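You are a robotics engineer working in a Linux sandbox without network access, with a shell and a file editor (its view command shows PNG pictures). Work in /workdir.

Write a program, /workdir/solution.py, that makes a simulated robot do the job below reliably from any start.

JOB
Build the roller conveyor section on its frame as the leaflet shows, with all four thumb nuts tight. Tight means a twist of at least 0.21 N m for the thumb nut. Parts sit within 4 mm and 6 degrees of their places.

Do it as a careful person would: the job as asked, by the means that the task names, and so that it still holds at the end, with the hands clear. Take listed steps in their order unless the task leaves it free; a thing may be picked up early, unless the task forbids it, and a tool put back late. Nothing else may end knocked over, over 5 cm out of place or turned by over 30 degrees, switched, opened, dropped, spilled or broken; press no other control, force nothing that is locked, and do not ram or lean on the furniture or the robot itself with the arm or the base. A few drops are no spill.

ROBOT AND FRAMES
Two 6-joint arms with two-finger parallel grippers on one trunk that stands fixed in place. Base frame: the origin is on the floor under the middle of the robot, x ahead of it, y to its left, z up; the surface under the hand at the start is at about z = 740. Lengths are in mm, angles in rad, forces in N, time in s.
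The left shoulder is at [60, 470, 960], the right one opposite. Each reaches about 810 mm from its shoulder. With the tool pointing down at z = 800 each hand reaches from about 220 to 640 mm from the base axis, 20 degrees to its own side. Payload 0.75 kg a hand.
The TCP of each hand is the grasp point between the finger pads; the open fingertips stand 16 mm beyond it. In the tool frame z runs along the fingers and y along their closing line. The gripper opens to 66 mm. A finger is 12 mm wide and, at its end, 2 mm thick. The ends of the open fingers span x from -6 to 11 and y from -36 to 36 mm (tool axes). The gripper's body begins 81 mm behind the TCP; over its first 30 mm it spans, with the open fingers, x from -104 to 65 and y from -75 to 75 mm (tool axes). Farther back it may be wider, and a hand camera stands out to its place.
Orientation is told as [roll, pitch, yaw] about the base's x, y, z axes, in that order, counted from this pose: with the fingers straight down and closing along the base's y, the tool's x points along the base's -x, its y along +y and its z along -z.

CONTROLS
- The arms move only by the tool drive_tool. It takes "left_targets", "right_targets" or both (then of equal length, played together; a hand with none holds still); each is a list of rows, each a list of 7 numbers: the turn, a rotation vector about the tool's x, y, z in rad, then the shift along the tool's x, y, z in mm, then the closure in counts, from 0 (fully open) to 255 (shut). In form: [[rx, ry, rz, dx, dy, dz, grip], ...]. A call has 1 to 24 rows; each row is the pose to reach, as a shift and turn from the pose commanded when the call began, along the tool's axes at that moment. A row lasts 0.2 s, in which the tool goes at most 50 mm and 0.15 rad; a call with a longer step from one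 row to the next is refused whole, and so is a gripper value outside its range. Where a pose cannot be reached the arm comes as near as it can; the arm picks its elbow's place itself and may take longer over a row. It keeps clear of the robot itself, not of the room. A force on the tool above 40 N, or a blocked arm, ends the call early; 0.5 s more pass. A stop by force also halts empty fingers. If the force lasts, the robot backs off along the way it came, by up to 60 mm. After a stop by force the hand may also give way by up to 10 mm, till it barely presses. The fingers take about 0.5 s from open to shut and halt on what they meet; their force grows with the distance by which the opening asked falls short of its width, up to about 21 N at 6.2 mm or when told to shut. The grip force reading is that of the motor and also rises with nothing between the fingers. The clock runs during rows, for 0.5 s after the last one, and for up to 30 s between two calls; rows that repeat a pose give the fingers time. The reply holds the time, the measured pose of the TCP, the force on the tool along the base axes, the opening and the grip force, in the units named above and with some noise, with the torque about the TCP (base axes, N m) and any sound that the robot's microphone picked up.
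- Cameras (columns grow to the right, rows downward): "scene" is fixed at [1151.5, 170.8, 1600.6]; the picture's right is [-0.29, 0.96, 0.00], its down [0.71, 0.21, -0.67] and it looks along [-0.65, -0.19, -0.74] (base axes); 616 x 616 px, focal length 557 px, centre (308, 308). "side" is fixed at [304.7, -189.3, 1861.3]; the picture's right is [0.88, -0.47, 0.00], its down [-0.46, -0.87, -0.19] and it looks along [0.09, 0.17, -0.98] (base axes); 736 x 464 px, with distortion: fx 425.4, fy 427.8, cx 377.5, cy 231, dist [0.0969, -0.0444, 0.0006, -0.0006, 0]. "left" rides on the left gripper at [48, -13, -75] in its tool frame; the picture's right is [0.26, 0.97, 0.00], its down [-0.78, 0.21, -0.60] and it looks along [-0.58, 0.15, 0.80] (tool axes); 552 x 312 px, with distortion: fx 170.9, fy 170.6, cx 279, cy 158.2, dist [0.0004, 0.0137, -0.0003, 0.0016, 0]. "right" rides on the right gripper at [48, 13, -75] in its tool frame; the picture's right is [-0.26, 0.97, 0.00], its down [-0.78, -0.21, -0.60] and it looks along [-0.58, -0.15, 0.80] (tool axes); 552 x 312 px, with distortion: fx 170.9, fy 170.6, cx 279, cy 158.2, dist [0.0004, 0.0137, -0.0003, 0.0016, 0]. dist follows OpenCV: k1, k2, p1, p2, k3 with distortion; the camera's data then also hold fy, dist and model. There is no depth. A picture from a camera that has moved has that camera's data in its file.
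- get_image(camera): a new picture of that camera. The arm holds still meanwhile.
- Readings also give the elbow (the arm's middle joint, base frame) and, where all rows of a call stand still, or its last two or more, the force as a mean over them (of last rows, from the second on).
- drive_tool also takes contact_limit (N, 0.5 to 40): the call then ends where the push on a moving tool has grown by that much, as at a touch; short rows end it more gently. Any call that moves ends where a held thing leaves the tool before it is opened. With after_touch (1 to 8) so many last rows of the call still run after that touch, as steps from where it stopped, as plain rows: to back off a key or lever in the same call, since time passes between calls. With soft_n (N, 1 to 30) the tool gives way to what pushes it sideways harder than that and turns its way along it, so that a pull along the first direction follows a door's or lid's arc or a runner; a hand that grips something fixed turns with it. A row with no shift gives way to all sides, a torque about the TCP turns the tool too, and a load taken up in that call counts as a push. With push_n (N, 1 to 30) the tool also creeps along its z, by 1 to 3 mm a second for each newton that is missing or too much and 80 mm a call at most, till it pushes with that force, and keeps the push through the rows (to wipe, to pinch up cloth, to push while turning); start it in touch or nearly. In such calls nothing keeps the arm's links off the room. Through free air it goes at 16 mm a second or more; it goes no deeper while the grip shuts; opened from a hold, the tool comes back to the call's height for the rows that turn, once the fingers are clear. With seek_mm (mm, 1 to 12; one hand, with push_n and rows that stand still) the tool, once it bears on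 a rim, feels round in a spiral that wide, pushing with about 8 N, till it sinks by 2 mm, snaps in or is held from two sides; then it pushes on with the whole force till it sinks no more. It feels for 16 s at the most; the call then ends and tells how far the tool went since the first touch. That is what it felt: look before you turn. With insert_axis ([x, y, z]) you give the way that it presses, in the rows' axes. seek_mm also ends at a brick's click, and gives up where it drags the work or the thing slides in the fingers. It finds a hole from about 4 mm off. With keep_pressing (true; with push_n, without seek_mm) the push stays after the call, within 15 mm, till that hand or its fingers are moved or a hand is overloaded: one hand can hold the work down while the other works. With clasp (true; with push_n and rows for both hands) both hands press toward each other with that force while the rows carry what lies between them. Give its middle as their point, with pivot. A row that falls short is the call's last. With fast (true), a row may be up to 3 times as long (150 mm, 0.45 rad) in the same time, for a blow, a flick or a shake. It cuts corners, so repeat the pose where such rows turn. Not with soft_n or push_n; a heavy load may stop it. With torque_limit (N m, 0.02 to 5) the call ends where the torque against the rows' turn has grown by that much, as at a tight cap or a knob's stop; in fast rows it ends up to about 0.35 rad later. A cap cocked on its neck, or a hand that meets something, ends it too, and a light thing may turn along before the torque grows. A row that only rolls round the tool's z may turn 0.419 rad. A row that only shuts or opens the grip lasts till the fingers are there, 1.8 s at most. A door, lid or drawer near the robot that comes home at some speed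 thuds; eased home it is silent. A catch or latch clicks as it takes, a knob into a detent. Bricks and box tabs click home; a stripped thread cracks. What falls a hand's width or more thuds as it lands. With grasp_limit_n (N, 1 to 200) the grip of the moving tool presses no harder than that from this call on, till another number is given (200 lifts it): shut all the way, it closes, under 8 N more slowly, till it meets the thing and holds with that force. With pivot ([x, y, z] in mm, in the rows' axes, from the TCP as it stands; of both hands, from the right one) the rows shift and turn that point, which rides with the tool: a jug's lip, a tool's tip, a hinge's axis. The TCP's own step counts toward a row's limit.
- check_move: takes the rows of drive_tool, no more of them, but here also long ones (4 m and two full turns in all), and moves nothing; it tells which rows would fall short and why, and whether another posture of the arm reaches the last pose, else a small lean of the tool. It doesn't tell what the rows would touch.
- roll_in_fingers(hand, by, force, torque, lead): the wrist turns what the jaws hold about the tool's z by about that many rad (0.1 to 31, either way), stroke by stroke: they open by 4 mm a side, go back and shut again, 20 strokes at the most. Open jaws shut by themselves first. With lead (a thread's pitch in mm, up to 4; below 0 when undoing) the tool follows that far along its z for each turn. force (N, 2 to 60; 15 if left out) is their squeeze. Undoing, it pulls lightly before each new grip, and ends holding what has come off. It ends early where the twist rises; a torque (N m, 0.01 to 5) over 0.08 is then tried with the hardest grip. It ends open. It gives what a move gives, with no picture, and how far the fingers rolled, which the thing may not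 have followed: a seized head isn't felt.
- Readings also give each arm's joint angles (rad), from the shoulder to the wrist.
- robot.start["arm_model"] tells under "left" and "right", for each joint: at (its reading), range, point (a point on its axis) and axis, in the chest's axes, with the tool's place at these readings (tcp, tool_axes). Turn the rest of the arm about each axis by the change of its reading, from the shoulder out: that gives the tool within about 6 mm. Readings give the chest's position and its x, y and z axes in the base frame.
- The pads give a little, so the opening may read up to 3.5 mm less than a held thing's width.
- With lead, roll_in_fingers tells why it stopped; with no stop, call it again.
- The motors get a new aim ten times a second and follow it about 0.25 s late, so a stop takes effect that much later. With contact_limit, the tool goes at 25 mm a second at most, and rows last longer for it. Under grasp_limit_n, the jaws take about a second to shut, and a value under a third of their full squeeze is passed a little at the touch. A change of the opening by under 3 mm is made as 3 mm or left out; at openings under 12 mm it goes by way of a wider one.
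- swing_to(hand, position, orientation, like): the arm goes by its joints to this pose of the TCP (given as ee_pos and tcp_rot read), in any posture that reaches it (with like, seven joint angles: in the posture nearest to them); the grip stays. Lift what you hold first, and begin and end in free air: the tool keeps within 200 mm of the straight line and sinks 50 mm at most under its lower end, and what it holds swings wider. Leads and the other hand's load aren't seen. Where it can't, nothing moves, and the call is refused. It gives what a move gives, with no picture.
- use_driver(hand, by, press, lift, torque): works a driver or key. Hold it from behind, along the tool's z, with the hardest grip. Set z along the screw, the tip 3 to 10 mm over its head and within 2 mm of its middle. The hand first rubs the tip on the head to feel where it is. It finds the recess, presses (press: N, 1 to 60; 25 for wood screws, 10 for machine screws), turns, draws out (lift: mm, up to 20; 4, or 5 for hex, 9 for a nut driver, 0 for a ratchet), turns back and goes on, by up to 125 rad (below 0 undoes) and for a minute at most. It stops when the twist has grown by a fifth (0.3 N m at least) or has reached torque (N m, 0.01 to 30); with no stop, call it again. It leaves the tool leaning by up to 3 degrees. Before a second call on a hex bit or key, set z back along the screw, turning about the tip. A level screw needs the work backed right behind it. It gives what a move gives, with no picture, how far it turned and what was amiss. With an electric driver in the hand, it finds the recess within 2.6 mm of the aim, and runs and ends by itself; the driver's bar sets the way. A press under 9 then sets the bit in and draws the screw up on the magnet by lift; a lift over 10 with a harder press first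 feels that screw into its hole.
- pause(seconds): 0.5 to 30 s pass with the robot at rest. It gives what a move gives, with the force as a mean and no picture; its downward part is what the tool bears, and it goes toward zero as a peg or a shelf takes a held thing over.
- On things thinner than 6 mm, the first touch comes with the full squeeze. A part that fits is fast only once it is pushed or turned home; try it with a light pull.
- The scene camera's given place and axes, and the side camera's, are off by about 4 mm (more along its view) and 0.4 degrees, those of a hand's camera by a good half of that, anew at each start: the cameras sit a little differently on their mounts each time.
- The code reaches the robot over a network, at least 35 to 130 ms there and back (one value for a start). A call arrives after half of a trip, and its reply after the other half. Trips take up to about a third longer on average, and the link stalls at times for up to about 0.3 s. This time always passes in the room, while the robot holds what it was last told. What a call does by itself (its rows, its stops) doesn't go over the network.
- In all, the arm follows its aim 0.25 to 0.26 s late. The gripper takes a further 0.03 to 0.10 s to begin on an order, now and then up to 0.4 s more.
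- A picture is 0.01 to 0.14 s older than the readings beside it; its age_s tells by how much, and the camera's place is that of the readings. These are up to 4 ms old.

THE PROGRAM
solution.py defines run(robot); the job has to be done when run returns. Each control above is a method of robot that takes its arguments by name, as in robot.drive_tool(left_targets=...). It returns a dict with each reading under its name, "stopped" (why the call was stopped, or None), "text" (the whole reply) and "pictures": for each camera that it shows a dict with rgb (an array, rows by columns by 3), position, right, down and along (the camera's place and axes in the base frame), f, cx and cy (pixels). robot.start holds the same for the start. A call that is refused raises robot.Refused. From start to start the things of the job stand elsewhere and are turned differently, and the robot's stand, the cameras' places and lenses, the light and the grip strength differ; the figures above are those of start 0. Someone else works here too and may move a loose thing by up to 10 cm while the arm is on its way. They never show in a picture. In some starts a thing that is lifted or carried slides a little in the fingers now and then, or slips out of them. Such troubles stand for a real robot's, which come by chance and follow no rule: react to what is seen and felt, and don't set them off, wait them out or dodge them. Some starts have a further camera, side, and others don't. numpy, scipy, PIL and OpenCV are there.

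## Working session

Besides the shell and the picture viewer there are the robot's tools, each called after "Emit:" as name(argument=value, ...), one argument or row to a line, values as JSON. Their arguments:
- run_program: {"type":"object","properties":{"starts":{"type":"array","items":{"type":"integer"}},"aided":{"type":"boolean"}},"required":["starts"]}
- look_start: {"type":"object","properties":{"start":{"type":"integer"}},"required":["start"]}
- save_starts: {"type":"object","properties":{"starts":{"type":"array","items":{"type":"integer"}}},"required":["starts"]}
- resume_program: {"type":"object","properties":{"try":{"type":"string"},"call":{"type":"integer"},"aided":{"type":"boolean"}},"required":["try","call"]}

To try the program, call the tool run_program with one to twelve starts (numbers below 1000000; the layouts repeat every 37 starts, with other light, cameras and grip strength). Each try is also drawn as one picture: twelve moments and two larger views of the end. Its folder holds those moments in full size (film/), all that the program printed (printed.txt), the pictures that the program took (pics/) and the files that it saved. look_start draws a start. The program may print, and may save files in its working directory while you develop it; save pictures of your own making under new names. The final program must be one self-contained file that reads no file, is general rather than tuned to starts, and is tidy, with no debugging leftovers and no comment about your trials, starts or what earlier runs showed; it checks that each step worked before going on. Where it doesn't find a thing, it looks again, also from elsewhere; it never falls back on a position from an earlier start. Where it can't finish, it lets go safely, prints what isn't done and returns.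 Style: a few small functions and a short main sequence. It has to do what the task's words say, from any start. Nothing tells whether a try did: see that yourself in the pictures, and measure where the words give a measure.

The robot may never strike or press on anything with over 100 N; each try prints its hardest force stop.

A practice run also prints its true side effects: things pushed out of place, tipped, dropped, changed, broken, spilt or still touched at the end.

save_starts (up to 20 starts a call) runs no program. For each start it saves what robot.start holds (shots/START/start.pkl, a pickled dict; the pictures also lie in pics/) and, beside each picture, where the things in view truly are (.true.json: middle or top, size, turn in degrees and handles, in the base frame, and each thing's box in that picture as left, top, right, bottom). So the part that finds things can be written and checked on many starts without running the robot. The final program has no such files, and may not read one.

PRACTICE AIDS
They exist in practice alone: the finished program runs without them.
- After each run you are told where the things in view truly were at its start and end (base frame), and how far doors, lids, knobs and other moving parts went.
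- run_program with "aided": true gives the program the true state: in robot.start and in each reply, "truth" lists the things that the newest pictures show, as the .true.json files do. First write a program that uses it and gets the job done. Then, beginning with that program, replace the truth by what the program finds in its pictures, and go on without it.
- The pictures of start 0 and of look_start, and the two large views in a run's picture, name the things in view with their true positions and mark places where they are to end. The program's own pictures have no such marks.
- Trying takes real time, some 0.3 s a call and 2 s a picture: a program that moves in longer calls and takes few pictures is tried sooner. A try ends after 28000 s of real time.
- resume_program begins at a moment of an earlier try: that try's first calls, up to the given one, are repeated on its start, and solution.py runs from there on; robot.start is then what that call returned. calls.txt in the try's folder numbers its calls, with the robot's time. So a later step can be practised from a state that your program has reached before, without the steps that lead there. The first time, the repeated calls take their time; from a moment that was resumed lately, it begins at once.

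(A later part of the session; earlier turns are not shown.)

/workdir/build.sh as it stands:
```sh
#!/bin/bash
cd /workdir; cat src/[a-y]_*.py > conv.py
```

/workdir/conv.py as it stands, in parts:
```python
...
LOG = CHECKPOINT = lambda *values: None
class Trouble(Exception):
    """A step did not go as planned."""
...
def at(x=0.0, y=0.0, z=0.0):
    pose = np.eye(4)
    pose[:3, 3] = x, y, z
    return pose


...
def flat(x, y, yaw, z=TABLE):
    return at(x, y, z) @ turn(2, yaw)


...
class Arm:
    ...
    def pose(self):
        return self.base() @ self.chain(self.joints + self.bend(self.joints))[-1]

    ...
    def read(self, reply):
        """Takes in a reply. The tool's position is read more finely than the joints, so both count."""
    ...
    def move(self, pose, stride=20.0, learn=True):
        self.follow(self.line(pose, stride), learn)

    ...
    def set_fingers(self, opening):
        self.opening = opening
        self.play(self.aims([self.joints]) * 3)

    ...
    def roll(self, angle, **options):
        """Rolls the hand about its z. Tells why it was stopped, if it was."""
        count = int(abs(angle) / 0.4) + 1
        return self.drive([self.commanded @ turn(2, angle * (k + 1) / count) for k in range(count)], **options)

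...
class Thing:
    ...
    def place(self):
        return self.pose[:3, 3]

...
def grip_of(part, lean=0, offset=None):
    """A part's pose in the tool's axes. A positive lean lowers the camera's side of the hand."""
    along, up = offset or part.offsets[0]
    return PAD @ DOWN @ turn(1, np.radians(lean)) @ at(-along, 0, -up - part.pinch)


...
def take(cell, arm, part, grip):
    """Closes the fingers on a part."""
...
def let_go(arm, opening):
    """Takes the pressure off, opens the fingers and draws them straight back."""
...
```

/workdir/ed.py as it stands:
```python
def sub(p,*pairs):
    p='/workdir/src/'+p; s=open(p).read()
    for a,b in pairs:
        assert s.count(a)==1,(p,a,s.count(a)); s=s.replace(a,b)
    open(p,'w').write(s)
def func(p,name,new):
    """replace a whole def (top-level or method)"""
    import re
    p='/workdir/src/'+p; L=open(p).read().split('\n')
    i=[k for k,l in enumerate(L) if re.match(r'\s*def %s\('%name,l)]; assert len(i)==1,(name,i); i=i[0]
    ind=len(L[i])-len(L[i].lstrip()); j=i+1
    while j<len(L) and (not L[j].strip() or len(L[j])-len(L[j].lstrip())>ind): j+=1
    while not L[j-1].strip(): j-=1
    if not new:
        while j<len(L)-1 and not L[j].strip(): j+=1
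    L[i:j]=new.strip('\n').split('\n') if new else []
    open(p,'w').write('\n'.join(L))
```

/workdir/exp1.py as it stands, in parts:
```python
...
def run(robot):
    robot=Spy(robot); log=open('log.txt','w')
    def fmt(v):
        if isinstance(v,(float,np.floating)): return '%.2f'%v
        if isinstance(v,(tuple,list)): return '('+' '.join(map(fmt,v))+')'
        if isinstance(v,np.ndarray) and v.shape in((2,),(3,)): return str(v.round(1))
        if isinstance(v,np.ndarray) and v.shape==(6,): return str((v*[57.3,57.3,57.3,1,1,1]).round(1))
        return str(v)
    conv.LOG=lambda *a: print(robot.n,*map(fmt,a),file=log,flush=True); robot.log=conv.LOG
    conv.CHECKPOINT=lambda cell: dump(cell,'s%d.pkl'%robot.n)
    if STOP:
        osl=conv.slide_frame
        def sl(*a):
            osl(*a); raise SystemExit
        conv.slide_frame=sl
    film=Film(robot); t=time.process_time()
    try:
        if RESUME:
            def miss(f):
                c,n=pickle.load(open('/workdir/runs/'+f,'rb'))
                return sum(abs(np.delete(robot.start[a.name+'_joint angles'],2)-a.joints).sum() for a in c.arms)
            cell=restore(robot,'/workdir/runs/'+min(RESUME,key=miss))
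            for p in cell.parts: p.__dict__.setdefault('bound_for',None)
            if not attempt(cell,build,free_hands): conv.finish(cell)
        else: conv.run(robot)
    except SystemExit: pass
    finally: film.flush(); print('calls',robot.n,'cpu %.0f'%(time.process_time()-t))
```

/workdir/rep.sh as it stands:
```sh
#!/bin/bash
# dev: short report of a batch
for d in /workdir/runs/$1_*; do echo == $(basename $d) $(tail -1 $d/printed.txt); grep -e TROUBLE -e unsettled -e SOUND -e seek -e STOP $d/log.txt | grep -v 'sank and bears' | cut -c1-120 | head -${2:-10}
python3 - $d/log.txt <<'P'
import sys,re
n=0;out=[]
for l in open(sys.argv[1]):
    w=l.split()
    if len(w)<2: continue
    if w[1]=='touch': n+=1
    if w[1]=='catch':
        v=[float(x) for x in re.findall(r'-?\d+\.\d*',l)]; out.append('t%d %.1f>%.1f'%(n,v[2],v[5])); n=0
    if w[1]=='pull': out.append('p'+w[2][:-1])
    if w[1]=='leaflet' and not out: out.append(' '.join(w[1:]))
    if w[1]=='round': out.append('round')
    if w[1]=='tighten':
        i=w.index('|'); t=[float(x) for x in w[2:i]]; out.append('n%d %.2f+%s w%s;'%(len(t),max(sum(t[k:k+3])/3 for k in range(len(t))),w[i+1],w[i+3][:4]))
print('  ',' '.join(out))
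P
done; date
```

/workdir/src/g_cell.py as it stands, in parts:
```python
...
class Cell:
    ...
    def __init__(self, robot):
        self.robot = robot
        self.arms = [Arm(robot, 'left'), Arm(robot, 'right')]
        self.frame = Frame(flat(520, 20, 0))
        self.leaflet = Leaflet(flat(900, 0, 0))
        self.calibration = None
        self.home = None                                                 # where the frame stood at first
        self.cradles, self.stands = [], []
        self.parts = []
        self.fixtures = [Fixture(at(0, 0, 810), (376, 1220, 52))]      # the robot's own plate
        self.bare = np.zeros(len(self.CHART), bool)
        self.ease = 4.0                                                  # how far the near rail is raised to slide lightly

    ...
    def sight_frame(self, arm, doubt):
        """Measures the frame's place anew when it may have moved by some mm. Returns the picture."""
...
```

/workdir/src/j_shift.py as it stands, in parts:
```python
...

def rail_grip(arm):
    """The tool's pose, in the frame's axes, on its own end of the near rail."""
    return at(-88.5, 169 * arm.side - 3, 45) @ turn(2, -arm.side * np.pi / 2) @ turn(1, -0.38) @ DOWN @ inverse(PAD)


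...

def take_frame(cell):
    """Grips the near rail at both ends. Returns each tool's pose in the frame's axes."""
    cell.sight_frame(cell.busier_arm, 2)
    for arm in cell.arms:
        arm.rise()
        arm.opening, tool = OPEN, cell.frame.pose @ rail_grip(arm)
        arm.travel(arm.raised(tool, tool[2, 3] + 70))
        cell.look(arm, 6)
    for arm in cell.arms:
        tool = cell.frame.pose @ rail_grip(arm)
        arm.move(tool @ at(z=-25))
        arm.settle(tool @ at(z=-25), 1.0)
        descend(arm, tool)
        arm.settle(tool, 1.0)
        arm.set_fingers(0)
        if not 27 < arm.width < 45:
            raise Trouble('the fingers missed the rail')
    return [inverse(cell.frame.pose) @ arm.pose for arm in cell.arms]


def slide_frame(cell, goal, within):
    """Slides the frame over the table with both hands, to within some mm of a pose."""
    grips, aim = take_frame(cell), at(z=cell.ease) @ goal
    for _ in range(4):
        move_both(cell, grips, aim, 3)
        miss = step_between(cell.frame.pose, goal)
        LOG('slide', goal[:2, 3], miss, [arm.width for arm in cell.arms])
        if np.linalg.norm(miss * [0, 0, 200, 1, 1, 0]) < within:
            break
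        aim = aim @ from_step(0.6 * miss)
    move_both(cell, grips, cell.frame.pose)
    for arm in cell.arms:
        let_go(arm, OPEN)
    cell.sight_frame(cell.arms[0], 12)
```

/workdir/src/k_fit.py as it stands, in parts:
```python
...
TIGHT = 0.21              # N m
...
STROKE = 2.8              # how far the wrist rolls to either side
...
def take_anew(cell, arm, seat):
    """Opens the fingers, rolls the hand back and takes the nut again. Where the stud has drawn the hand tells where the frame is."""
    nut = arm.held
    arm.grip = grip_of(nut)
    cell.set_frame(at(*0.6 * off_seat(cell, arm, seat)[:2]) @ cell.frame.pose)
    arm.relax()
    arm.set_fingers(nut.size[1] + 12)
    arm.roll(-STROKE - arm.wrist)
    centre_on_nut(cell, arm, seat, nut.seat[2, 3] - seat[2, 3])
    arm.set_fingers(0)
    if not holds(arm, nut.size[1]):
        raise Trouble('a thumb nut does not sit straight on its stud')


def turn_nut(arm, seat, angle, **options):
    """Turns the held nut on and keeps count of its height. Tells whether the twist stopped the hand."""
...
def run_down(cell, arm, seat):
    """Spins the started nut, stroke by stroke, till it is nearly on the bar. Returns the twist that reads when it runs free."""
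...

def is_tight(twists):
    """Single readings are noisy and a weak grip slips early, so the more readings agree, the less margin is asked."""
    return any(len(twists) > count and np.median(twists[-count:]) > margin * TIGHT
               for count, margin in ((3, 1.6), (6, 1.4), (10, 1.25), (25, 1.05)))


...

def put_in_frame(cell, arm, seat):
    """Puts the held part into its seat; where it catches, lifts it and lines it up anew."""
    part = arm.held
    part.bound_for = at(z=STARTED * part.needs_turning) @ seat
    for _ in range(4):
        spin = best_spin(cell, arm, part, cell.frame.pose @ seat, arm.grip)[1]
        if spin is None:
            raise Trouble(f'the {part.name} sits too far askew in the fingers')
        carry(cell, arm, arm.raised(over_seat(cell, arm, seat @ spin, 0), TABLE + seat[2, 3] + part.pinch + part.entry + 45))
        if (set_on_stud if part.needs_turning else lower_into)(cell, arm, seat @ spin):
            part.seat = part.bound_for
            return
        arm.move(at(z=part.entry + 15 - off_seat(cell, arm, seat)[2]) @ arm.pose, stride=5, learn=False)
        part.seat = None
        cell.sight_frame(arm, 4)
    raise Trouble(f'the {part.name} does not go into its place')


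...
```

```bash
cd /workdir && python3 - <<'E'
from ed import *
import re
s=open('src/k_fit.py').read()
a=s.index('def is_tight'); b=s.index('def put_in_frame')
s=s[:a]+'''def turn_home(arm, seat, idle):
    """Turns the held nut on by ever smaller steps, till the twist is well over what is asked or the pads slip.

    Returns the greatest twist; as single readings are noisy, the median of three.
    """
    twists, best, start = [0.0, 0.0], 0.0, arm.pose
    while best < 1.6 * TIGHT and sum(twist > TIGHT for twist in twists) < 10 and arm.wrist < STROKE - 0.1:
        turn_nut(arm, seat, np.clip(0.6 * (1.6 * TIGHT - max(best, twists[-1])), 0.04, 0.2))
        twists.append(arm.twist - idle)
        best = max(best, np.median(twists[-3:]))
        if arm.width < arm.held.size[1] - 2.6 or np.linalg.norm((arm.pose - start)[:2, 3]) > 4:
            break
    LOG('tighten', ' '.join('%.2f' % twist for twist in twists), '|', idle, arm.wrist, arm.width, (arm.pose - start)[:2, 3], best)
    return best


def tighten(cell, arm, seat):
    """Runs the held nut down and turns it tight. If the pads slip too early, it is sighted and taken anew."""
    nut, idle = arm.held, run_down(cell, arm, seat)
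    for margin in (1.3, 1.3, 1.2, 1.1, 1.0):
        take_anew(cell, arm, seat)
        if turn_home(arm, seat, idle) > margin * TIGHT:
            nut.seat, nut.needs_turning = seat, False
            return
        let_go(arm, nut.size[1] + 12)
        cell.sight_frame(arm, 4)
        take(cell, arm, nut, grip_of(nut))
    raise Trouble('a thumb nut does not get tight')


'''+s[b:]
open('src/k_fit.py','w').write(s)
sub('k_fit.py',('''    arm.set_fingers(nut.size[1] + 12)
    arm.roll(-STROKE - arm.wrist)
    centre_on_nut''','''    arm.set_fingers(nut.size[1] + 12)
    if arm.roll(-STROKE - arm.wrist):
        raise Trouble('the open fingers caught on a thumb nut')
    centre_on_nut'''))
sub('j_shift.py',
('''def rail_grip(arm):
    """The tool's pose, in the frame's axes, on its own end of the near rail."""
    return at(-88.5, 169''','''NEAR_RAIL, FAR_RAIL = -88.5, 88.5


def rail_grip(arm, rail):
    """The tool's pose, in the frame's axes, on its own end of a rail."""
    return at(rail, 169'''),
('''def take_frame(cell):
    """Grips the near rail at both ends.''','''def take_frame(cell, rail):
    """Grips a rail at both ends.'''),
("OPEN, cell.frame.pose @ rail_grip(arm)","OPEN, cell.frame.pose @ rail_grip(arm, rail)"),
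("tool = cell.frame.pose @ rail_grip(arm)\n        arm.move(tool @ at(z=-25))","tool = cell.frame.pose @ rail_grip(arm, rail)\n        arm.move(tool @ at(z=-25))"),
('''def slide_frame(cell, goal, within):
    """Slides the frame over the table with both hands, to within some mm of a pose."""
    grips, aim = take_frame(cell), at(z=cell.ease) @ goal
''','''def slide_frame(cell, goal, within, rail=NEAR_RAIL):
    """Slides the frame over the table with both hands, to within some mm of a pose.

    If the near rail is too close to the robot to be gripped, the frame is first drawn off by the far one.
    """
    if rail == NEAR_RAIL and min((cell.frame.pose @ rail_grip(arm, rail))[0, 3] for arm in cell.arms) < 270:
        slide_frame(cell, flat(410, cell.frame.place[1], 0), 6, FAR_RAIL)
    grips, aim = take_frame(cell, rail), at(z=cell.ease) @ goal
'''))
sub('g_cell.py',("how far the near rail is raised","how far the gripped rail is raised"))
E
./build.sh; ls runs/062_start123/*.pkl; tail -32 runs/062_start123/log.txt | cut -c1-170
```

```text
runs/062_start123/s1032.pkl
runs/062_start123/s1082.pkl
runs/062_start123/s1132.pkl
runs/062_start123/s1182.pkl
runs/062_start123/s206.pkl
runs/062_start123/s236.pkl
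runs/062_start123/s263.pkl
runs/062_start123/s293.pkl
runs/062_start123/s323.pkl
runs/062_start123/s356.pkl
runs/062_start123/s389.pkl
runs/062_start123/s419.pkl
runs/062_start123/s483.pkl
runs/062_start123/s609.pkl
runs/062_start123/s61.pkl
runs/062_start123/s729.pkl
runs/062_start123/s752.pkl
runs/062_start123/s789.pkl
runs/062_start123/s895.pkl
runs/062_start123/s981.pkl
1109 seated steel roller 1.00 [-0.   0.3  0.1 -1.  -0.4 -0.8] [367.5 -53.4]
1109 seated brake roller 0.59 [-0.   0.1 -0.3 -1.2 -0.3 -0.7] [367.5 -53.4]
1109 seated steel roller 1.00 [-0.   0.1 -1.5 -1.3 -0.7 -1. ] [367.5 -53.4]
1109 seated steel roller 0.86 [-0.  -0.2  0.2 -0.8 -0.1 -0.3] [367.5 -53.4]
1109 seated steel roller 1.00 [ 0.   0.2 -0.9 -1.3 -0.4 -1.1] [367.5 -53.4]
1109 seated end stop 0.00 [-0.1  0.4 -0.5 -1.2 -0.3 -1.4] [367.5 -53.4]
1109 seated thumb nut 0.69 [ 0.2  0.1  0.   0.1 -0.3 -0.8] [367.5 -53.4]
1109 seated thumb nut 0.00 [-0.  0. -0.  0. -0. -0.] [367.5 -53.4]
1111 seated end stop 0.78 [ 0.2 -0.1  0.1 -1.7 -0.8  0.2] [367.7 -53.3]
1111 seated thumb nut 0.76 [ 0.3  0.1  0.   0.3 -0.6  0.3] [367.7 -53.3]
1132 leaflet [748.4 -63.2] 2.55 250.00
1150 unsettled left [ 0.6 -2.8 -0.2  7.9 -1.6 30.5] [ 70.7  15.6 114.7  -0.1   0.5   0.1] 0.00
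1151 TROUBLE the left hand met something on its way down
1159 seated guide bar 0.97 [-0.5  0.1 -0.1 -0.2  0.6  0. ] [367.3 -53.5]
1159 seated guide bar 0.98 [ 0.3  0.5 -0.2  0.1 -0.8 -0.7] [367.3 -53.5]
1159 seated thumb nut 0.81 [-0.  -0.2 -0.   0.3 -0.4  0.8] [367.3 -53.5]
1159 seated thumb nut 0.47 [ 0.2 -0.1  0.  -0.2 -0.4  0.2] [367.3 -53.5]
1159 seated brake roller 0.83 [-0.  -0.1 -0.1 -1.7 -0.5 -0.5] [367.3 -53.5]
1159 seated steel roller 1.00 [ 0.   0.4 -0.2 -1.1 -0.4 -1.1] [367.3 -53.5]
1159 seated brake roller 0.58 [-0.   0.  -0.2 -1.1 -0.4 -0.6] [367.3 -53.5]
1159 seated steel roller 1.00 [ 0.   0.3 -1.2 -1.4 -1.  -0.8] [367.3 -53.5]
1159 seated steel roller 0.86 [-0.  -0.2  0.3 -0.8 -0.2 -0.2] [367.3 -53.5]
1159 seated steel roller 1.00 [ 0.   0.3 -0.9 -1.3 -0.3 -1.2] [367.3 -53.5]
1159 seated end stop 0.00 [-0.   0.1 -0.5 -1.  -0.7  0. ] [367.3 -53.5]
1159 seated thumb nut 0.58 [-0.  -0.   0.  -0.4  0.1 -0.2] [367.3 -53.5]
1159 seated thumb nut 0.87 [-0.   0.  -0.   0.3  0.2  0.4] [367.3 -53.5]
1161 seated end stop 0.71 [ 0.  -0.   0.  -1.1 -0.3  0.1] [367.5 -53.3]
1182 leaflet [748.4 -63.2] 2.55 250.00
1200 unsettled left [ 0.9 -2.3 -0.1  8.1 -3.2 28. ] [ 70.7  15.8 115.1  -0.1   0.5   0.1] 0.00
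1201 TROUBLE the left hand met something on its way down
1224 unsettled left [ 0.9 -2.  -0.2 12.1 -2.3 30.4] [ 70.9  15.7 114.5  -0.1   0.5   0.1] 0.00
1225 TROUBLE the left hand met something on its way down
```

```bash
cd /workdir && sed -i "s|^RESUME=.*|RESUME=['062_start123/s981.pkl']; STOP=False|" exp1.py && sed -i "s|            for p in cell.parts: p.__dict__.setdefault('bound_for',None)|            for a in cell.arms: a.__dict__.setdefault('gains',np.ones(3,np.float32))|" exp1.py && cat solution.py && sed -n '980,983p' runs/062_start123/calls.txt
```

```text
import sys
sys.path.insert(0,'/workdir')
from exp1 import run
980 1591.9 s drive_tool
981 1592.0 s get_image
982 1596.1 s drive_tool
983 1596.1 s get_image
```

Emit:
resume_program(
  try="062_start123",
  call=981,
)

```text
start 123: the program ran to its end; ended at 1709 s after 74 calls; force stops 0; side effects: none; picture: runs/063_start123/film.png
truly, at the start (base frame, mm): steel roller middle [343.0, 345.0, 761.0], turned 0.0 degrees; steel roller middle [451.0, 345.0, 761.0], turned 180.0 degrees; steel roller middle [499.0, 345.0, 761.0], turned 0.0 degrees; brake roller middle [395.0, 345.0, 761.0], turned 0.0 degrees; steel roller middle [603.0, 345.0, 761.0], turned 0.0 degrees; brake roller middle [551.0, 345.0, 761.0], turned 0.0 degrees; end stop middle [520.0, -315.0, 789.0], turned -90.0 degrees; guide bar middle [421.0, -179.0, 748.0], turned 10.0 degrees; guide bar middle [477.0, -274.0, 748.0], turned 179.0 degrees; thumb nut middle [361.0, 95.0, 748.0], turned 112.0 degrees; thumb nut middle [298.0, 107.0, 748.0], turned -121.0 degrees; thumb nut middle [343.0, 28.0, 748.0], turned -88.0 degrees; thumb nut middle [417.0, -334.0, 748.0], turned 72.0 degrees; conveyor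 frame middle [500.0, 50.0, 777.0], turned -90.0 degrees
truly, at the end (base frame, mm): steel roller middle [497.0, 83.0, 780.0], turned 90.0 degrees; steel roller middle [497.0, 133.0, 780.0], turned -90.0 degrees; steel roller middle [497.0, -17.0, 780.0], turned 90.0 degrees; brake roller middle [497.0, -67.0, 780.0], turned 90.0 degrees; steel roller middle [497.0, 183.0, 780.0], turned 90.0 degrees; brake roller middle [498.0, 33.0, 780.0], turned 90.0 degrees; end stop middle [497.0, -104.0, 791.0], turned -90.0 degrees; guide bar middle [411.0, 48.0, 796.0], turned -90.0 degrees; guide bar middle [587.0, 48.0, 796.0], turned 90.0 degrees; thumb nut middle [588.0, 158.0, 812.0], turned -156.0 degrees; thumb nut middle [410.0, 158.0, 812.0], turned -22.0 degrees; thumb nut middle [588.0, -62.0, 812.0], turned 41.0 degrees; thumb nut middle [410.0, -62.0, 812.0], turned -92.0 degrees
calls 1055 cpu 4
```

```bash
cd /workdir && sed -i "s|^RESUME=.*|RESUME=None; STOP=False|" exp1.py && grep -e slide -e TROUBLE -e unsettled runs/063_start123/log.txt
```

```text
1001 slide [410.  -53.1] [ 0.   0.  -2.   2.7  7.5  0. ] (33.50 33.20)
1002 slide [410.  -53.1] [ 0.   0.  -1.7  2.8  7.7  0. ] (33.50 33.20)
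1003 slide [410.  -53.1] [ 0.   0.  -1.1  2.1  7.1  0. ] (33.80 33.20)
1004 slide [410.  -53.1] [ 0.   0.  -0.4  0.4  5.   0. ] (33.80 33.20)
1035 slide [501.5  51.8] [0.  0.  0.7 4.4 6.1 0. ] (32.90 33.20)
1036 slide [501.5  51.8] [0.  0.  0.3 2.5 2.9 0. ] (32.90 33.20)
1037 slide [501.5  51.8] [0.  0.  0.1 1.3 0.4 0. ] (32.90 33.20)
```

Emit:
run_program(
  starts=[120,122,123,105,128,129,130,131],
)

```text
start 120: the program ran to its end; ended at 1507 s after 912 calls; force stops 0; side effects: none; picture: runs/064_start120/film.png
truly, at the start (base frame, mm): steel roller middle [343.0, 295.0, 761.0], turned 0.0 degrees; steel roller middle [451.0, 295.0, 761.0], turned 180.0 degrees; steel roller middle [499.0, 295.0, 761.0], turned 0.0 degrees; brake roller middle [395.0, 295.0, 761.0], turned 0.0 degrees; steel roller middle [603.0, 295.0, 761.0], turned 0.0 degrees; brake roller middle [551.0, 295.0, 761.0], turned 0.0 degrees; end stop middle [520.0, -365.0, 789.0], turned -90.0 degrees; guide bar middle [459.0, -219.0, 748.0], turned 4.0 degrees; guide bar middle [471.0, -304.0, 748.0], turned -5.0 degrees; thumb nut middle [311.0, 106.0, 748.0], turned 157.0 degrees; thumb nut middle [326.0, 25.0, 748.0], turned 10.0 degrees; thumb nut middle [294.0, -71.0, 748.0], turned 68.0 degrees; thumb nut middle [340.0, -141.0, 748.0], turned -170.0 degrees; conveyor frame middle [500.0, 0.0, 777.0], turned -90.0 degrees; conveyor leaflet middle [762.0, 2.0, 873.0], turned -88.0 degrees
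truly, at the end (base frame, mm): steel roller middle [497.0, 37.0, 780.0], turned 90.0 degrees; steel roller middle [498.0, 87.0, 780.0], turned -90.0 degrees; steel roller middle [496.0, -63.0, 780.0], turned -90.0 degrees; brake roller middle [499.0, -113.0, 780.0], turned -90.0 degrees; steel roller middle [497.0, 137.0, 780.0], turned 90.0 degrees; brake roller middle [497.0, -14.0, 780.0], turned 90.0 degrees; end stop middle [498.0, -150.0, 791.0], turned -90.0 degrees; guide bar middle [409.0, 2.0, 796.0], turned -90.0 degrees; guide bar middle [587.0, 2.0, 796.0], turned -90.0 degrees; thumb nut middle [408.0, 112.0, 812.0], turned -66.0 degrees; thumb nut middle [586.0, 112.0, 812.0], turned 152.0 degrees; thumb nut middle [587.0, -108.0, 812.0], turned -157.0 degrees; thumb nut middle [409.0, -108.0, 812.0], turned -84.0 degrees
Setback: the thumb nut has been moved
calls 912 cpu 58

start 122: the program ran to its end; ended at 1590 s after 919 calls; force stops 0; side effects: none; picture: runs/064_start122/film.png
truly, at the start (base frame, mm): steel roller middle [343.0, 345.0, 761.0], turned 0.0 degrees; steel roller middle [451.0, 345.0, 761.0], turned 180.0 degrees; steel roller middle [499.0, 345.0, 761.0], turned 0.0 degrees; brake roller middle [395.0, 345.0, 761.0], turned 0.0 degrees; steel roller middle [603.0, 345.0, 761.0], turned 0.0 degrees; brake roller middle [551.0, 345.0, 761.0], turned 0.0 degrees; end stop middle [520.0, -315.0, 789.0], turned -90.0 degrees; guide bar middle [449.0, -169.0, 748.0], turned 1.0 degrees; guide bar middle [481.0, -252.0, 748.0], turned -10.0 degrees; thumb nut middle [302.0, 134.0, 748.0], turned 35.0 degrees; thumb nut middle [283.0, 205.0, 748.0], turned -16.0 degrees; thumb nut middle [353.0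, -35.0, 748.0], turned -107.0 degrees; thumb nut middle [363.0, 120.0, 748.0], turned 3.0 degrees; conveyor frame middle [500.0, 50.0, 777.0], turned -90.0 degrees
truly, at the end (base frame, mm): steel roller middle [501.0, 83.0, 780.0], turned 90.0 degrees; steel roller middle [501.0, 133.0, 780.0], turned -90.0 degrees; steel roller middle [497.0, -17.0, 780.0], turned 90.0 degrees; brake roller middle [497.0, -68.0, 780.0], turned 89.0 degrees; steel roller middle [501.0, 183.0, 780.0], turned -91.0 degrees; brake roller middle [501.0, 32.0, 780.0], turned 89.0 degrees; end stop middle [498.0, -104.0, 791.0], turned -91.0 degrees; guide bar middle [411.0, 49.0, 796.0], turned -91.0 degrees; guide bar middle [589.0, 48.0, 796.0], turned -91.0 degrees; thumb nut middle [589.0, 157.0, 812.0], turned -161.0 degrees; thumb nut middle [411.0, 159.0, 812.0], turned 107.0 degrees; thumb nut middle [587.0, -63.0, 812.0], turned 57.0 degrees; thumb nut middle [409.0, -61.0, 812.0], turned 88.0 degrees
Setback: the thumb nut has been moved
calls 919 cpu 58

start 123: the program ran to its end; ended at 1548 s after 930 calls; force stops 0; side effects: none; picture: runs/064_start123/film.png
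truly, at the start (base frame, mm): steel roller middle [343.0, 345.0, 761.0], turned 0.0 degrees; steel roller middle [451.0, 345.0, 761.0], turned 180.0 degrees; steel roller middle [499.0, 345.0, 761.0], turned 0.0 degrees; brake roller middle [395.0, 345.0, 761.0], turned 0.0 degrees; steel roller middle [603.0, 345.0, 761.0], turned 0.0 degrees; brake roller middle [551.0, 345.0, 761.0], turned 0.0 degrees; end stop middle [520.0, -315.0, 789.0], turned -90.0 degrees; guide bar middle [421.0, -179.0, 748.0], turned 10.0 degrees; guide bar middle [477.0, -274.0, 748.0], turned 179.0 degrees; thumb nut middle [361.0, 95.0, 748.0], turned 112.0 degrees; thumb nut middle [298.0, 107.0, 748.0], turned -121.0 degrees; thumb nut middle [343.0, 28.0, 748.0], turned -88.0 degrees; thumb nut middle [417.0, -334.0, 748.0], turned 72.0 degrees; conveyor frame middle [500.0, 50.0, 777.0], turned -90.0 degrees
truly, at the end (base frame, mm): steel roller middle [499.0, 82.0, 780.0], turned 90.0 degrees; steel roller middle [500.0, 132.0, 780.0], turned -90.0 degrees; steel roller middle [500.0, -18.0, 780.0], turned 90.0 degrees; brake roller middle [498.0, -68.0, 780.0], turned 90.0 degrees; steel roller middle [500.0, 182.0, 780.0], turned 90.0 degrees; brake roller middle [498.0, 32.0, 780.0], turned 90.0 degrees; end stop middle [497.0, -104.0, 791.0], turned -91.0 degrees; guide bar middle [411.0, 48.0, 796.0], turned -90.0 degrees; guide bar middle [588.0, 47.0, 796.0], turned 90.0 degrees; thumb nut middle [589.0, 157.0, 812.0], turned -124.0 degrees; thumb nut middle [411.0, 158.0, 812.0], turned 37.0 degrees; thumb nut middle [588.0, -63.0, 812.0], turned 39.0 degrees; thumb nut middle [410.0, -62.0, 812.0], turned -109.0 degrees
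Setback: the right arm was stopped: stopped in row 6 (right hand): the held thing left the tool; the commanded pose is now the measured one
calls 930 cpu 64

start 105: the program ran to its end; ended at 1841 s after 1130 calls; force stops 0; side effects: none; picture: runs/064_start105/film.png
truly, at the start (base frame, mm): steel roller middle [343.0, 395.0, 761.0], turned 0.0 degrees; steel roller middle [451.0, 395.0, 761.0], turned 180.0 degrees; steel roller middle [499.0, 395.0, 761.0], turned 0.0 degrees; brake roller middle [395.0, 395.0, 761.0], turned 0.0 degrees; steel roller middle [603.0, 395.0, 761.0], turned 0.0 degrees; brake roller middle [551.0, 395.0, 761.0], turned 0.0 degrees; end stop middle [520.0, -265.0, 789.0], turned -90.0 degrees; guide bar middle [418.0, -136.0, 748.0], turned 177.0 degrees; guide bar middle [420.0, -201.0, 748.0], turned -3.0 degrees; thumb nut middle [310.0, 153.0, 748.0], turned 135.0 degrees; thumb nut middle [638.0, 63.0, 748.0], turned -89.0 degrees; thumb nut middle [359.0, -7.0, 748.0], turned -49.0 degrees; thumb nut middle [292.0, -79.0, 748.0], turned 164.0 degrees; conveyor frame middle [500.0, 100.0, 777.0], turned -90.0 degrees
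truly, at the end (base frame, mm): steel roller middle [499.0, 234.0, 780.0], turned 90.0 degrees; steel roller middle [496.0, 135.0, 780.0], turned -90.0 degrees; steel roller middle [498.0, 35.0, 780.0], turned -90.0 degrees; brake roller middle [499.0, 84.0, 780.0], turned 90.0 degrees; steel roller middle [499.0, 184.0, 780.0], turned 90.0 degrees; brake roller middle [498.0, -16.0, 780.0], turned 90.0 degrees; end stop middle [496.0, -53.0, 791.0], turned -91.0 degrees; guide bar middle [587.0, 100.0, 796.0], turned -90.0 degrees; guide bar middle [409.0, 99.0, 796.0], turned -90.0 degrees; thumb nut middle [409.0, 210.0, 812.0], turned -36.0 degrees; thumb nut middle [587.0, 209.0, 812.0], turned -50.0 degrees; thumb nut middle [586.0, -11.0, 812.0], turned -135.0 degrees; thumb nut middle [408.0, -10.0, 812.0], turned -54.0 degrees
Setback: the right arm was stopped: stopped in row 6 (right hand): the held thing left the tool; the commanded pose is now the measured one
calls 1130 cpu 68

start 128: the program ran to its end; ended at 1621 s after 960 calls; force stops 1, the hardest at 40 N; side effects: none; picture: runs/064_start128/film.png
truly, at the start (base frame, mm): steel roller middle [393.0, 295.0, 761.0], turned 0.0 degrees; steel roller middle [501.0, 295.0, 761.0], turned 180.0 degrees; steel roller middle [549.0, 295.0, 761.0], turned 0.0 degrees; brake roller middle [445.0, 295.0, 761.0], turned 0.0 degrees; steel roller middle [653.0, 295.0, 761.0], turned 0.0 degrees; brake roller middle [601.0, 295.0, 761.0], turned 0.0 degrees; end stop middle [570.0, -365.0, 789.0], turned -90.0 degrees; guide bar middle [603.0, -234.0, 748.0], turned -3.0 degrees; guide bar middle [478.0, -318.0, 748.0], turned 4.0 degrees; thumb nut middle [386.0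, 101.0, 748.0], turned -139.0 degrees; thumb nut middle [395.0, 163.0, 748.0], turned 48.0 degrees; thumb nut middle [395.0, -90.0, 748.0], turned 165.0 degrees; thumb nut middle [402.0, -230.0, 748.0], turned -65.0 degrees; conveyor frame middle [550.0, 0.0, 777.0], turned -90.0 degrees
truly, at the end (base frame, mm): steel roller middle [548.0, 33.0, 780.0], turned 90.0 degrees; steel roller middle [548.0, 83.0, 780.0], turned -90.0 degrees; steel roller middle [547.0, -67.0, 780.0], turned 90.0 degrees; brake roller middle [545.0, -117.0, 780.0], turned 90.0 degrees; steel roller middle [548.0, 134.0, 780.0], turned -90.0 degrees; brake roller middle [547.0, -17.0, 780.0], turned 90.0 degrees; end stop middle [546.0, -154.0, 791.0], turned -90.0 degrees; guide bar middle [458.0, -1.0, 796.0], turned -90.0 degrees; guide bar middle [636.0, -2.0, 796.0], turned -91.0 degrees; thumb nut middle [636.0, 108.0, 812.0], turned -18.0 degrees; thumb nut middle [458.0, 109.0, 812.0], turned 165.0 degrees; thumb nut middle [635.0, -112.0, 812.0], turned -49.0 degrees; thumb nut middle [457.0, -111.0, 812.0], turned 107.0 degrees
Setback: the thumb nut has been moved
calls 960 cpu 73

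start 129: the program ran to its end; ended at 1500 s after 905 calls; force stops 0; side effects: none; picture: runs/064_start129/film.png
truly, at the start (base frame, mm): steel roller middle [393.0, 295.0, 761.0], turned 0.0 degrees; steel roller middle [501.0, 295.0, 761.0], turned 180.0 degrees; steel roller middle [549.0, 295.0, 761.0], turned 0.0 degrees; brake roller middle [445.0, 295.0, 761.0], turned 0.0 degrees; steel roller middle [653.0, 295.0, 761.0], turned 0.0 degrees; brake roller middle [601.0, 295.0, 761.0], turned 0.0 degrees; end stop middle [570.0, -365.0, 789.0], turned -90.0 degrees; guide bar middle [651.0, -228.0, 748.0], turned 171.0 degrees; guide bar middle [531.0, -469.0, 748.0], turned 23.0 degrees; thumb nut middle [377.0, 99.0, 748.0], turned -151.0 degrees; thumb nut middle [372.0, -24.0, 748.0], turned 149.0 degrees; thumb nut middle [356.0, 155.0, 748.0], turned 94.0 degrees; thumb nut middle [384.0, -129.0, 748.0], turned 51.0 degrees; conveyor frame middle [550.0, 0.0, 777.0], turned -90.0 degrees
truly, at the end (base frame, mm): steel roller middle [551.0, 34.0, 780.0], turned 90.0 degrees; steel roller middle [552.0, 84.0, 780.0], turned -90.0 degrees; steel roller middle [551.0, -65.0, 780.0], turned -90.0 degrees; brake roller middle [549.0, -116.0, 780.0], turned 90.0 degrees; steel roller middle [552.0, 135.0, 780.0], turned -90.0 degrees; brake roller middle [550.0, -16.0, 780.0], turned 90.0 degrees; end stop middle [550.0, -152.0, 791.0], turned -90.0 degrees; guide bar middle [462.0, 0.0, 796.0], turned -90.0 degrees; guide bar middle [640.0, 0.0, 796.0], turned -90.0 degrees; thumb nut middle [640.0, 109.0, 812.0], turned 11.0 degrees; thumb nut middle [639.0, -111.0, 812.0], turned -97.0 degrees; thumb nut middle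 [462.0, 110.0, 812.0], turned -145.0 degrees; thumb nut middle [461.0, -110.0, 812.0], turned -156.0 degrees
Setback: the thumb nut has been moved
calls 905 cpu 71

start 130: the program ran to its end; ended at 1498 s after 893 calls; force stops 0; side effects: none; picture: runs/064_start130/film.png
truly, at the start (base frame, mm): steel roller middle [393.0, 295.0, 761.0], turned 0.0 degrees; steel roller middle [501.0, 295.0, 761.0], turned 180.0 degrees; steel roller middle [549.0, 295.0, 761.0], turned 0.0 degrees; brake roller middle [445.0, 295.0, 761.0], turned 0.0 degrees; steel roller middle [653.0, 295.0, 761.0], turned 0.0 degrees; brake roller middle [601.0, 295.0, 761.0], turned 0.0 degrees; end stop middle [570.0, -365.0, 789.0], turned -90.0 degrees; guide bar middle [534.0, -215.0, 748.0], turned 0.0 degrees; guide bar middle [609.0, -308.0, 748.0], turned 4.0 degrees; thumb nut middle [412.0, 69.0, 748.0], turned 167.0 degrees; thumb nut middle [374.0, -114.0, 748.0], turned -50.0 degrees; thumb nut middle [407.0, 2.0, 748.0], turned -84.0 degrees; thumb nut middle [351.0, 33.0, 748.0], turned -37.0 degrees; conveyor frame middle [550.0, 0.0, 777.0], turned -90.0 degrees
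truly, at the end (base frame, mm): steel roller middle [546.0, 34.0, 780.0], turned 90.0 degrees; steel roller middle [547.0, 84.0, 780.0], turned -90.0 degrees; steel roller middle [548.0, -65.0, 780.0], turned -90.0 degrees; brake roller middle [546.0, -115.0, 780.0], turned -90.0 degrees; steel roller middle [548.0, 134.0, 780.0], turned -90.0 degrees; brake roller middle [549.0, -16.0, 780.0], turned 90.0 degrees; end stop middle [548.0, -152.0, 791.0], turned -90.0 degrees; guide bar middle [458.0, 0.0, 796.0], turned -90.0 degrees; guide bar middle [637.0, 1.0, 796.0], turned -90.0 degrees; thumb nut middle [458.0, 110.0, 812.0], turned -82.0 degrees; thumb nut middle [636.0, -110.0, 812.0], turned 73.0 degrees; thumb nut middle [458.0, -110.0, 812.0], turned 52.0 degrees; thumb nut middle [636.0, 110.0, 812.0], turned 121.0 degrees
calls 893 cpu 57

start 131: the program ran to its end; ended at 1541 s after 877 calls; force stops 0; side effects: none; picture: runs/064_start131/film.png
truly, at the start (base frame, mm): steel roller middle [393.0, 295.0, 761.0], turned 0.0 degrees; steel roller middle [501.0, 295.0, 761.0], turned 180.0 degrees; steel roller middle [549.0, 295.0, 761.0], turned 0.0 degrees; brake roller middle [445.0, 295.0, 761.0], turned 0.0 degrees; steel roller middle [653.0, 295.0, 761.0], turned 0.0 degrees; brake roller middle [601.0, 295.0, 761.0], turned 0.0 degrees; end stop middle [570.0, -365.0, 789.0], turned -90.0 degrees; guide bar middle [549.0, -228.0, 748.0], turned -1.0 degrees; guide bar middle [562.0, -305.0, 748.0], turned 8.0 degrees; thumb nut middle [408.0, -81.0, 748.0], turned -5.0 degrees; thumb nut middle [398.0, -161.0, 748.0], turned -50.0 degrees; thumb nut middle [400.0, 3.0, 748.0], turned -19.0 degrees; thumb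 nut middle [364.0, 67.0, 748.0], turned -175.0 degrees; conveyor frame middle [550.0, 0.0, 777.0], turned -90.0 degrees
truly, at the end (base frame, mm): steel roller middle [547.0, 35.0, 780.0], turned 90.0 degrees; steel roller middle [548.0, 85.0, 780.0], turned -90.0 degrees; steel roller middle [547.0, -65.0, 780.0], turned 90.0 degrees; brake roller middle [547.0, -114.0, 780.0], turned -90.0 degrees; steel roller middle [548.0, 135.0, 780.0], turned 90.0 degrees; brake roller middle [547.0, -15.0, 780.0], turned 90.0 degrees; end stop middle [548.0, -151.0, 791.0], turned -90.0 degrees; guide bar middle [459.0, 2.0, 796.0], turned -90.0 degrees; guide bar middle [636.0, 0.0, 796.0], turned -90.0 degrees; thumb nut middle [637.0, -109.0, 812.0], turned 156.0 degrees; thumb nut middle [459.0, -109.0, 812.0], turned 80.0 degrees; thumb nut middle [637.0, 111.0, 812.0], turned 173.0 degrees; thumb nut middle [459.0, 111.0, 812.0], turned -50.0 degrees
calls 877 cpu 57
```

```bash
cd /workdir && ./rep.sh 064; grep -h " tighten " runs/064_*/log.txt | cut -c1-200
```

```text
== 064_start105 calls 1130 cpu 68
357 STOP drive_tool stopped in row 6 (right hand): the held thing left the tool; the commanded pose is now the
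357 TROUBLE the right arm was stopped: stopped in row 6 (right hand): the held thing left the tool; the commanded pose i
   leaflet [791.9 36.8] 0.41 260.00 p-0.9 t3 6.6>4.7 p6.3 n19 0.32+0.02 w28.2; p-2.2 t5 5.7>1.9 p6.3 n33 0.10+0.03 w28.2; n10 0.35+0.03 w29.0; p-0.2 t3 7.4>4.1 p6.2 n31 0.04+0.07 w28.3; n16 0.28+0.07 w27.8; n15 0.25+0.07 w28.0; n14 0.24+0.07 w27.7; p-1.2 t6 6.6>4.5 p6.7 n21 0.32+0.06 w28.3;
== 064_start120 calls 912 cpu 58
748 TROUBLE the thumb nut has been moved
   leaflet [765.5 4.2] 2.32 250.00 p0.0 t5 6.2>4.8 p7.5 n12 0.36+0.01 w28.1; p-1.4 t3 6.4>4.7 p6.8 n12 0.36+0.02 w28.3; p-0.4 t3 6.5>4.6 p6.9 n17 0.39+0.03 w28.1; p-0.3 t4 6.2>4.8 p4.8 n12 0.35+0.01 w28.6;
== 064_start122 calls 919 cpu 58
755 TROUBLE the thumb nut has been moved
   leaflet [788.8 151.7] -6.70 250.00 p-0.9 t3 6.3>5.0 p7.1 n14 0.37+0.03 w28.1; p0.5 t3 6.0>4.3 p7.7 n20 0.31+0.04 w28.1; p0.5 t3 6.4>4.6 p7.3 n20 0.34+0.07 w28.3; p-0.4 t3 6.6>5.1 p5.7 n15 0.35+0.04 w28.1;
== 064_start123 calls 930 cpu 64
397 STOP drive_tool stopped in row 6 (right hand): the held thing left the tool; the commanded pose is now the
397 TROUBLE the right arm was stopped: stopped in row 6 (right hand): the held thing left the tool; the commanded pose i
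   leaflet [748.8 -63.9] 2.43 250.00 p-1.1 t5 6.8>5.4 p6.2 n20 0.32+0.04 w28.8; p-1.4 t3 6.7>5.5 p7.8 n19 0.31+0.02 w28.8; p-0.5 p-0.2 t11 6.6>4.5 p6.4 n14 0.36+0.04 w28.5; p0.4 t4 5.4>4.4 p6.4 n13 0.33+0.01 w28.5;
== 064_start128 calls 960 cpu 73
68 TROUBLE the thumb nut has been moved
230 STOP drive_tool stopped in row 2 (left hand): the force on the tool passed its limit at 40 N (the readings
230 seek [2.  0.5 3.9]
479 seek [-1.2 -0.  13.2]
   leaflet [797.7 77.7] 0.42 300.00 p-1.2 t3 6.3>5.2 p7.0 n13 0.35+0.04 w28.7; p0.4 t3 6.3>4.9 p7.3 n13 0.35+0.06 w28.1; p-0.5 t4 6.2>5.0 p7.1 n21 0.40+0.09 w28.1; p-1.0 t3 6.0>4.7 p4.9 n14 0.39+0.04 w28.1;
== 064_start129 calls 905 cpu 71
110 TROUBLE the thumb nut has been moved
   leaflet [822.9 51.7] 0.16 300.00 round p-0.9 t3 6.9>5.3 p5.4 n13 0.38+0.02 w28.1; p-0.9 t3 6.5>5.0 p6.4 n12 0.34+0.01 w28.8; p0.2 t3 6.0>5.0 p5.7 n13 0.35+0.02 w28.1; p-3.6 t4 6.7>4.9 p6.9 n12 0.36+0.02 w28.8;
== 064_start130 calls 893 cpu 57
   leaflet [823.7 39.6] -6.84 300.00 p-1.4 t3 5.8>4.5 p6.5 n14 0.37+0.02 w28.2; p-0.1 t3 6.8>5.5 p7.7 n13 0.38+0.00 w28.2; p0.3 t3 6.3>5.2 p6.9 n11 0.33+0.04 w28.2; p-0.9 t3 6.4>4.9 p7.1 n11 0.33+0.03 w28.2;
== 064_start131 calls 877 cpu 57
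   leaflet [869.2 -34.6] -13.70 310.00 p-0.1 t3 6.3>4.5 p6.3 n13 0.38+0.00 w28.1; p0.5 t3 6.3>4.7 p7.0 n14 0.35+0.03 w28.1; p-0.6 t5 5.9>4.7 p7.3 n13 0.34+0.03 w28.1; p0.6 t3 6.3>4.8 p7.8 n13 0.36+0.04 w28.1;
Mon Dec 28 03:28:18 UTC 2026
650 tighten 0.00 0.00 0.02 -0.00 -0.00 0.04 0.08 0.17 0.22 0.26 0.28 0.29 0.33 0.25 0.37 0.26 0.29 0.12 0.13 | 0.02 -1.14 28.20 [ 1.9 -3.6] 0.33
760 tighten 0.00 0.00 0.01 0.03 0.03 0.02 0.02 -0.01 0.00 0.04 0.04 0.04 0.00 0.03 0.03 0.01 0.02 0.02 0.02 0.04 0.03 0.06 0.00 -0.01 0.02 0.01 0.01 -0.01 0.03 0.05 0.03 0.09 0.19 | 0.03 2.71 28.20 [-
793 tighten 0.00 0.00 0.05 0.25 0.32 0.31 0.23 0.32 0.37 0.36 | 0.03 -2.20 29.00 [ 1.8 -0.1] 0.36
897 tighten 0.00 0.00 -0.06 -0.08 -0.04 -0.07 -0.05 -0.04 -0.05 -0.04 -0.05 0.03 0.02 -0.02 -0.02 0.05 0.02 -0.02 -0.02 0.02 -0.01 0.03 0.03 0.06 0.00 0.00 0.03 -0.01 0.00 -0.00 -0.02 | 0.07 2.71 28.3
930 tighten 0.00 0.00 0.00 0.01 0.01 -0.03 -0.01 0.14 0.01 0.13 0.17 0.21 0.36 0.23 0.25 0.23 | 0.07 -0.85 27.80 [-4.8  0.8] 0.25
962 tighten 0.00 0.00 0.23 0.22 0.30 0.20 0.09 0.11 0.15 0.11 0.19 0.22 0.19 0.12 0.16 | 0.07 -1.86 28.00 [-2.9 -3.3] 0.23
992 tighten 0.00 0.00 0.23 0.22 0.27 0.18 0.03 0.14 0.20 0.13 0.16 0.24 0.20 0.09 | 0.07 -1.94 27.70 [-2.7 -3.8] 0.23
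1086 tighten 0.00 0.00 -0.01 0.04 -0.04 -0.07 -0.03 -0.05 0.06 0.21 0.28 0.29 0.32 0.35 0.28 0.24 0.32 0.31 0.23 0.17 0.21 | 0.06 -0.78 28.30 [-3.2 -0.9] 0.32
574 tighten 0.00 0.00 -0.05 -0.02 0.01 0.03 0.12 0.13 0.26 0.33 0.36 0.39 | 0.01 -1.46 28.10 [0.1 0.3] 0.36
651 tighten 0.00 0.00 0.06 0.03 0.05 0.00 0.02 0.10 0.21 0.29 0.34 0.44 | 0.02 -1.48 28.30 [0.1 0.8] 0.34
736 tighten 0.00 0.00 0.02 -0.03 -0.02 0.08 0.03 0.18 0.22 0.13 0.29 0.33 0.35 0.33 0.32 0.35 0.50 | 0.03 -1.22 28.10 [ 1.1 -0.4] 0.35
866 tighten 0.00 0.00 0.04 0.08 0.02 0.05 0.03 0.15 0.25 0.29 0.36 0.39 | 0.01 -1.51 28.60 [0.2 0.1] 0.36
571 tighten 0.00 0.00 0.03 -0.01 -0.03 -0.05 0.04 0.18 0.26 0.31 0.20 0.38 0.28 0.44 | 0.03 -1.36 28.10 [-0.4 -1.1] 0.38
656 tighten 0.00 0.00 0.02 0.05 0.02 0.05 0.05 0.09 0.23 0.28 0.29 0.28 0.13 0.11 0.12 -0.04 0.17 0.21 0.37 0.36 | 0.04 -1.12 28.10 [0.2 0.6] 0.36
743 tighten 0.00 0.00 0.01 0.01 0.03 -0.00 0.09 0.16 0.21 0.22 0.22 0.18 0.12 0.17 0.28 0.27 0.30 0.32 0.37 0.34 | 0.07 -0.97 28.30 [-0.8 -0.5] 0.34
875 tighten 0.00 0.00 -0.01 0.04 0.05 -0.02 0.08 0.16 0.16 0.25 0.27 0.31 0.31 0.36 0.37 | 0.04 -1.31 28.10 [-0.9 -0.3] 0.36
607 tighten 0.00 0.00 0.07 0.05 0.02 0.04 0.02 0.05 0.11 0.20 0.18 0.25 0.24 0.30 0.24 0.33 0.27 0.36 0.25 0.35 | 0.04 -0.92 28.80 [ 0.6 -2.1] 0.35
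693 tighten 0.00 0.00 0.03 0.05 0.05 0.05 0.07 0.13 0.16 0.24 0.27 0.27 0.29 0.33 0.31 0.28 0.34 0.25 0.27 | 0.02 -1.14 28.80 [ 1.  -1.8] 0.31
795 tighten 0.00 0.00 -0.00 0.04 0.05 0.04 -0.01 0.14 0.22 0.25 0.25 0.33 0.35 0.40 | 0.04 -1.35 28.50 [ 1.7 -0.3] 0.35
887 tighten 0.00 0.00 0.04 0.01 0.05 0.05 0.08 0.11 0.17 0.26 0.29 0.34 0.35 | 0.01 -1.39 28.50 [0.  0.1] 0.34
657 tighten 0.00 0.00 0.09 0.10 0.10 0.08 0.08 0.11 0.15 0.10 0.27 0.35 0.43 | 0.04 -1.44 28.70 [-0.   0.4] 0.35
742 tighten 0.00 0.00 -0.02 0.01 -0.02 -0.01 0.06 0.23 0.16 0.29 0.28 0.41 0.37 | 0.06 -1.36 28.10 [0.4 1.2] 0.37
833 tighten 0.00 0.00 -0.08 -0.02 -0.05 -0.08 0.07 0.17 0.27 0.31 0.34 0.28 0.20 0.20 0.14 0.18 0.25 0.31 0.34 0.46 0.40 | 0.09 -1.07 28.10 [-0.2  0.7] 0.40
914 tighten 0.00 0.00 0.01 0.04 0.04 -0.01 0.09 0.12 0.25 0.14 0.31 0.33 0.38 0.45 | 0.04 -1.33 28.10 [1.9 0.7] 0.38
594 tighten 0.00 0.00 0.00 0.03 -0.02 -0.05 0.14 0.08 0.28 0.29 0.25 0.41 0.49 | 0.02 -1.40 28.10 [-0.1  0.6] 0.41
672 tighten 0.00 0.00 0.04 0.00 0.03 0.03 0.14 0.17 0.20 0.28 0.35 0.40 | 0.01 -1.50 28.80 [0.  0.1] 0.35
754 tighten 0.00 0.00 0.06 0.07 0.01 0.07 0.00 0.11 0.09 0.28 0.34 0.32 0.39 | 0.02 -1.40 28.10 [ 0.4 -0.4] 0.34
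862 tighten 0.00 0.00 0.05 0.05 0.07 0.04 0.05 0.16 0.20 0.31 0.36 0.40 | 0.02 -1.50 28.80 [0.6 0.1] 0.36
567 tighten 0.00 0.00 -0.02 0.01 0.00 -0.01 0.20 0.15 0.24 0.28 0.23 0.24 0.42 0.45 | 0.02 -1.38 28.20 [0.4 1.4] 0.42
649 tighten 0.00 0.00 -0.00 0.05 0.03 0.03 0.09 0.18 0.28 0.32 0.33 0.39 0.42 | 0.00 -1.46 28.20 [ 0.  -0.5] 0.39
736 tighten 0.00 0.00 0.04 0.03 0.02 -0.00 0.06 0.08 0.24 0.40 0.36 | 0.04 -1.46 28.20 [ 1.  -0.5] 0.36
849 tighten 0.00 0.00 0.04 0.02 0.05 0.03 0.04 0.09 0.28 0.34 0.36 | 0.03 -1.49 28.20 [ 0.5 -0.1] 0.34
554 tighten 0.00 0.00 0.11 -0.01 0.01 -0.04 0.08 0.11 0.16 0.23 0.39 0.32 0.44 | 0.00 -1.36 28.10 [0.1 0.4] 0.39
636 tighten 0.00 0.00 0.05 0.03 0.05 0.02 0.06 0.10 0.22 0.27 0.31 0.33 0.36 0.36 | 0.03 -1.37 28.10 [0.2 0.6] 0.36
722 tighten 0.00 0.00 0.04 0.04 0.03 0.03 0.09 0.14 0.23 0.28 0.27 0.38 0.37 | 0.03 -1.45 28.10 [0.7 0.2] 0.37
835 tighten 0.00 0.00 0.03 -0.01 0.02 -0.03 0.02 0.11 0.19 0.24 0.33 0.38 0.38 | 0.04 -1.31 28.10 [ 1.2 -0.1] 0.38
```

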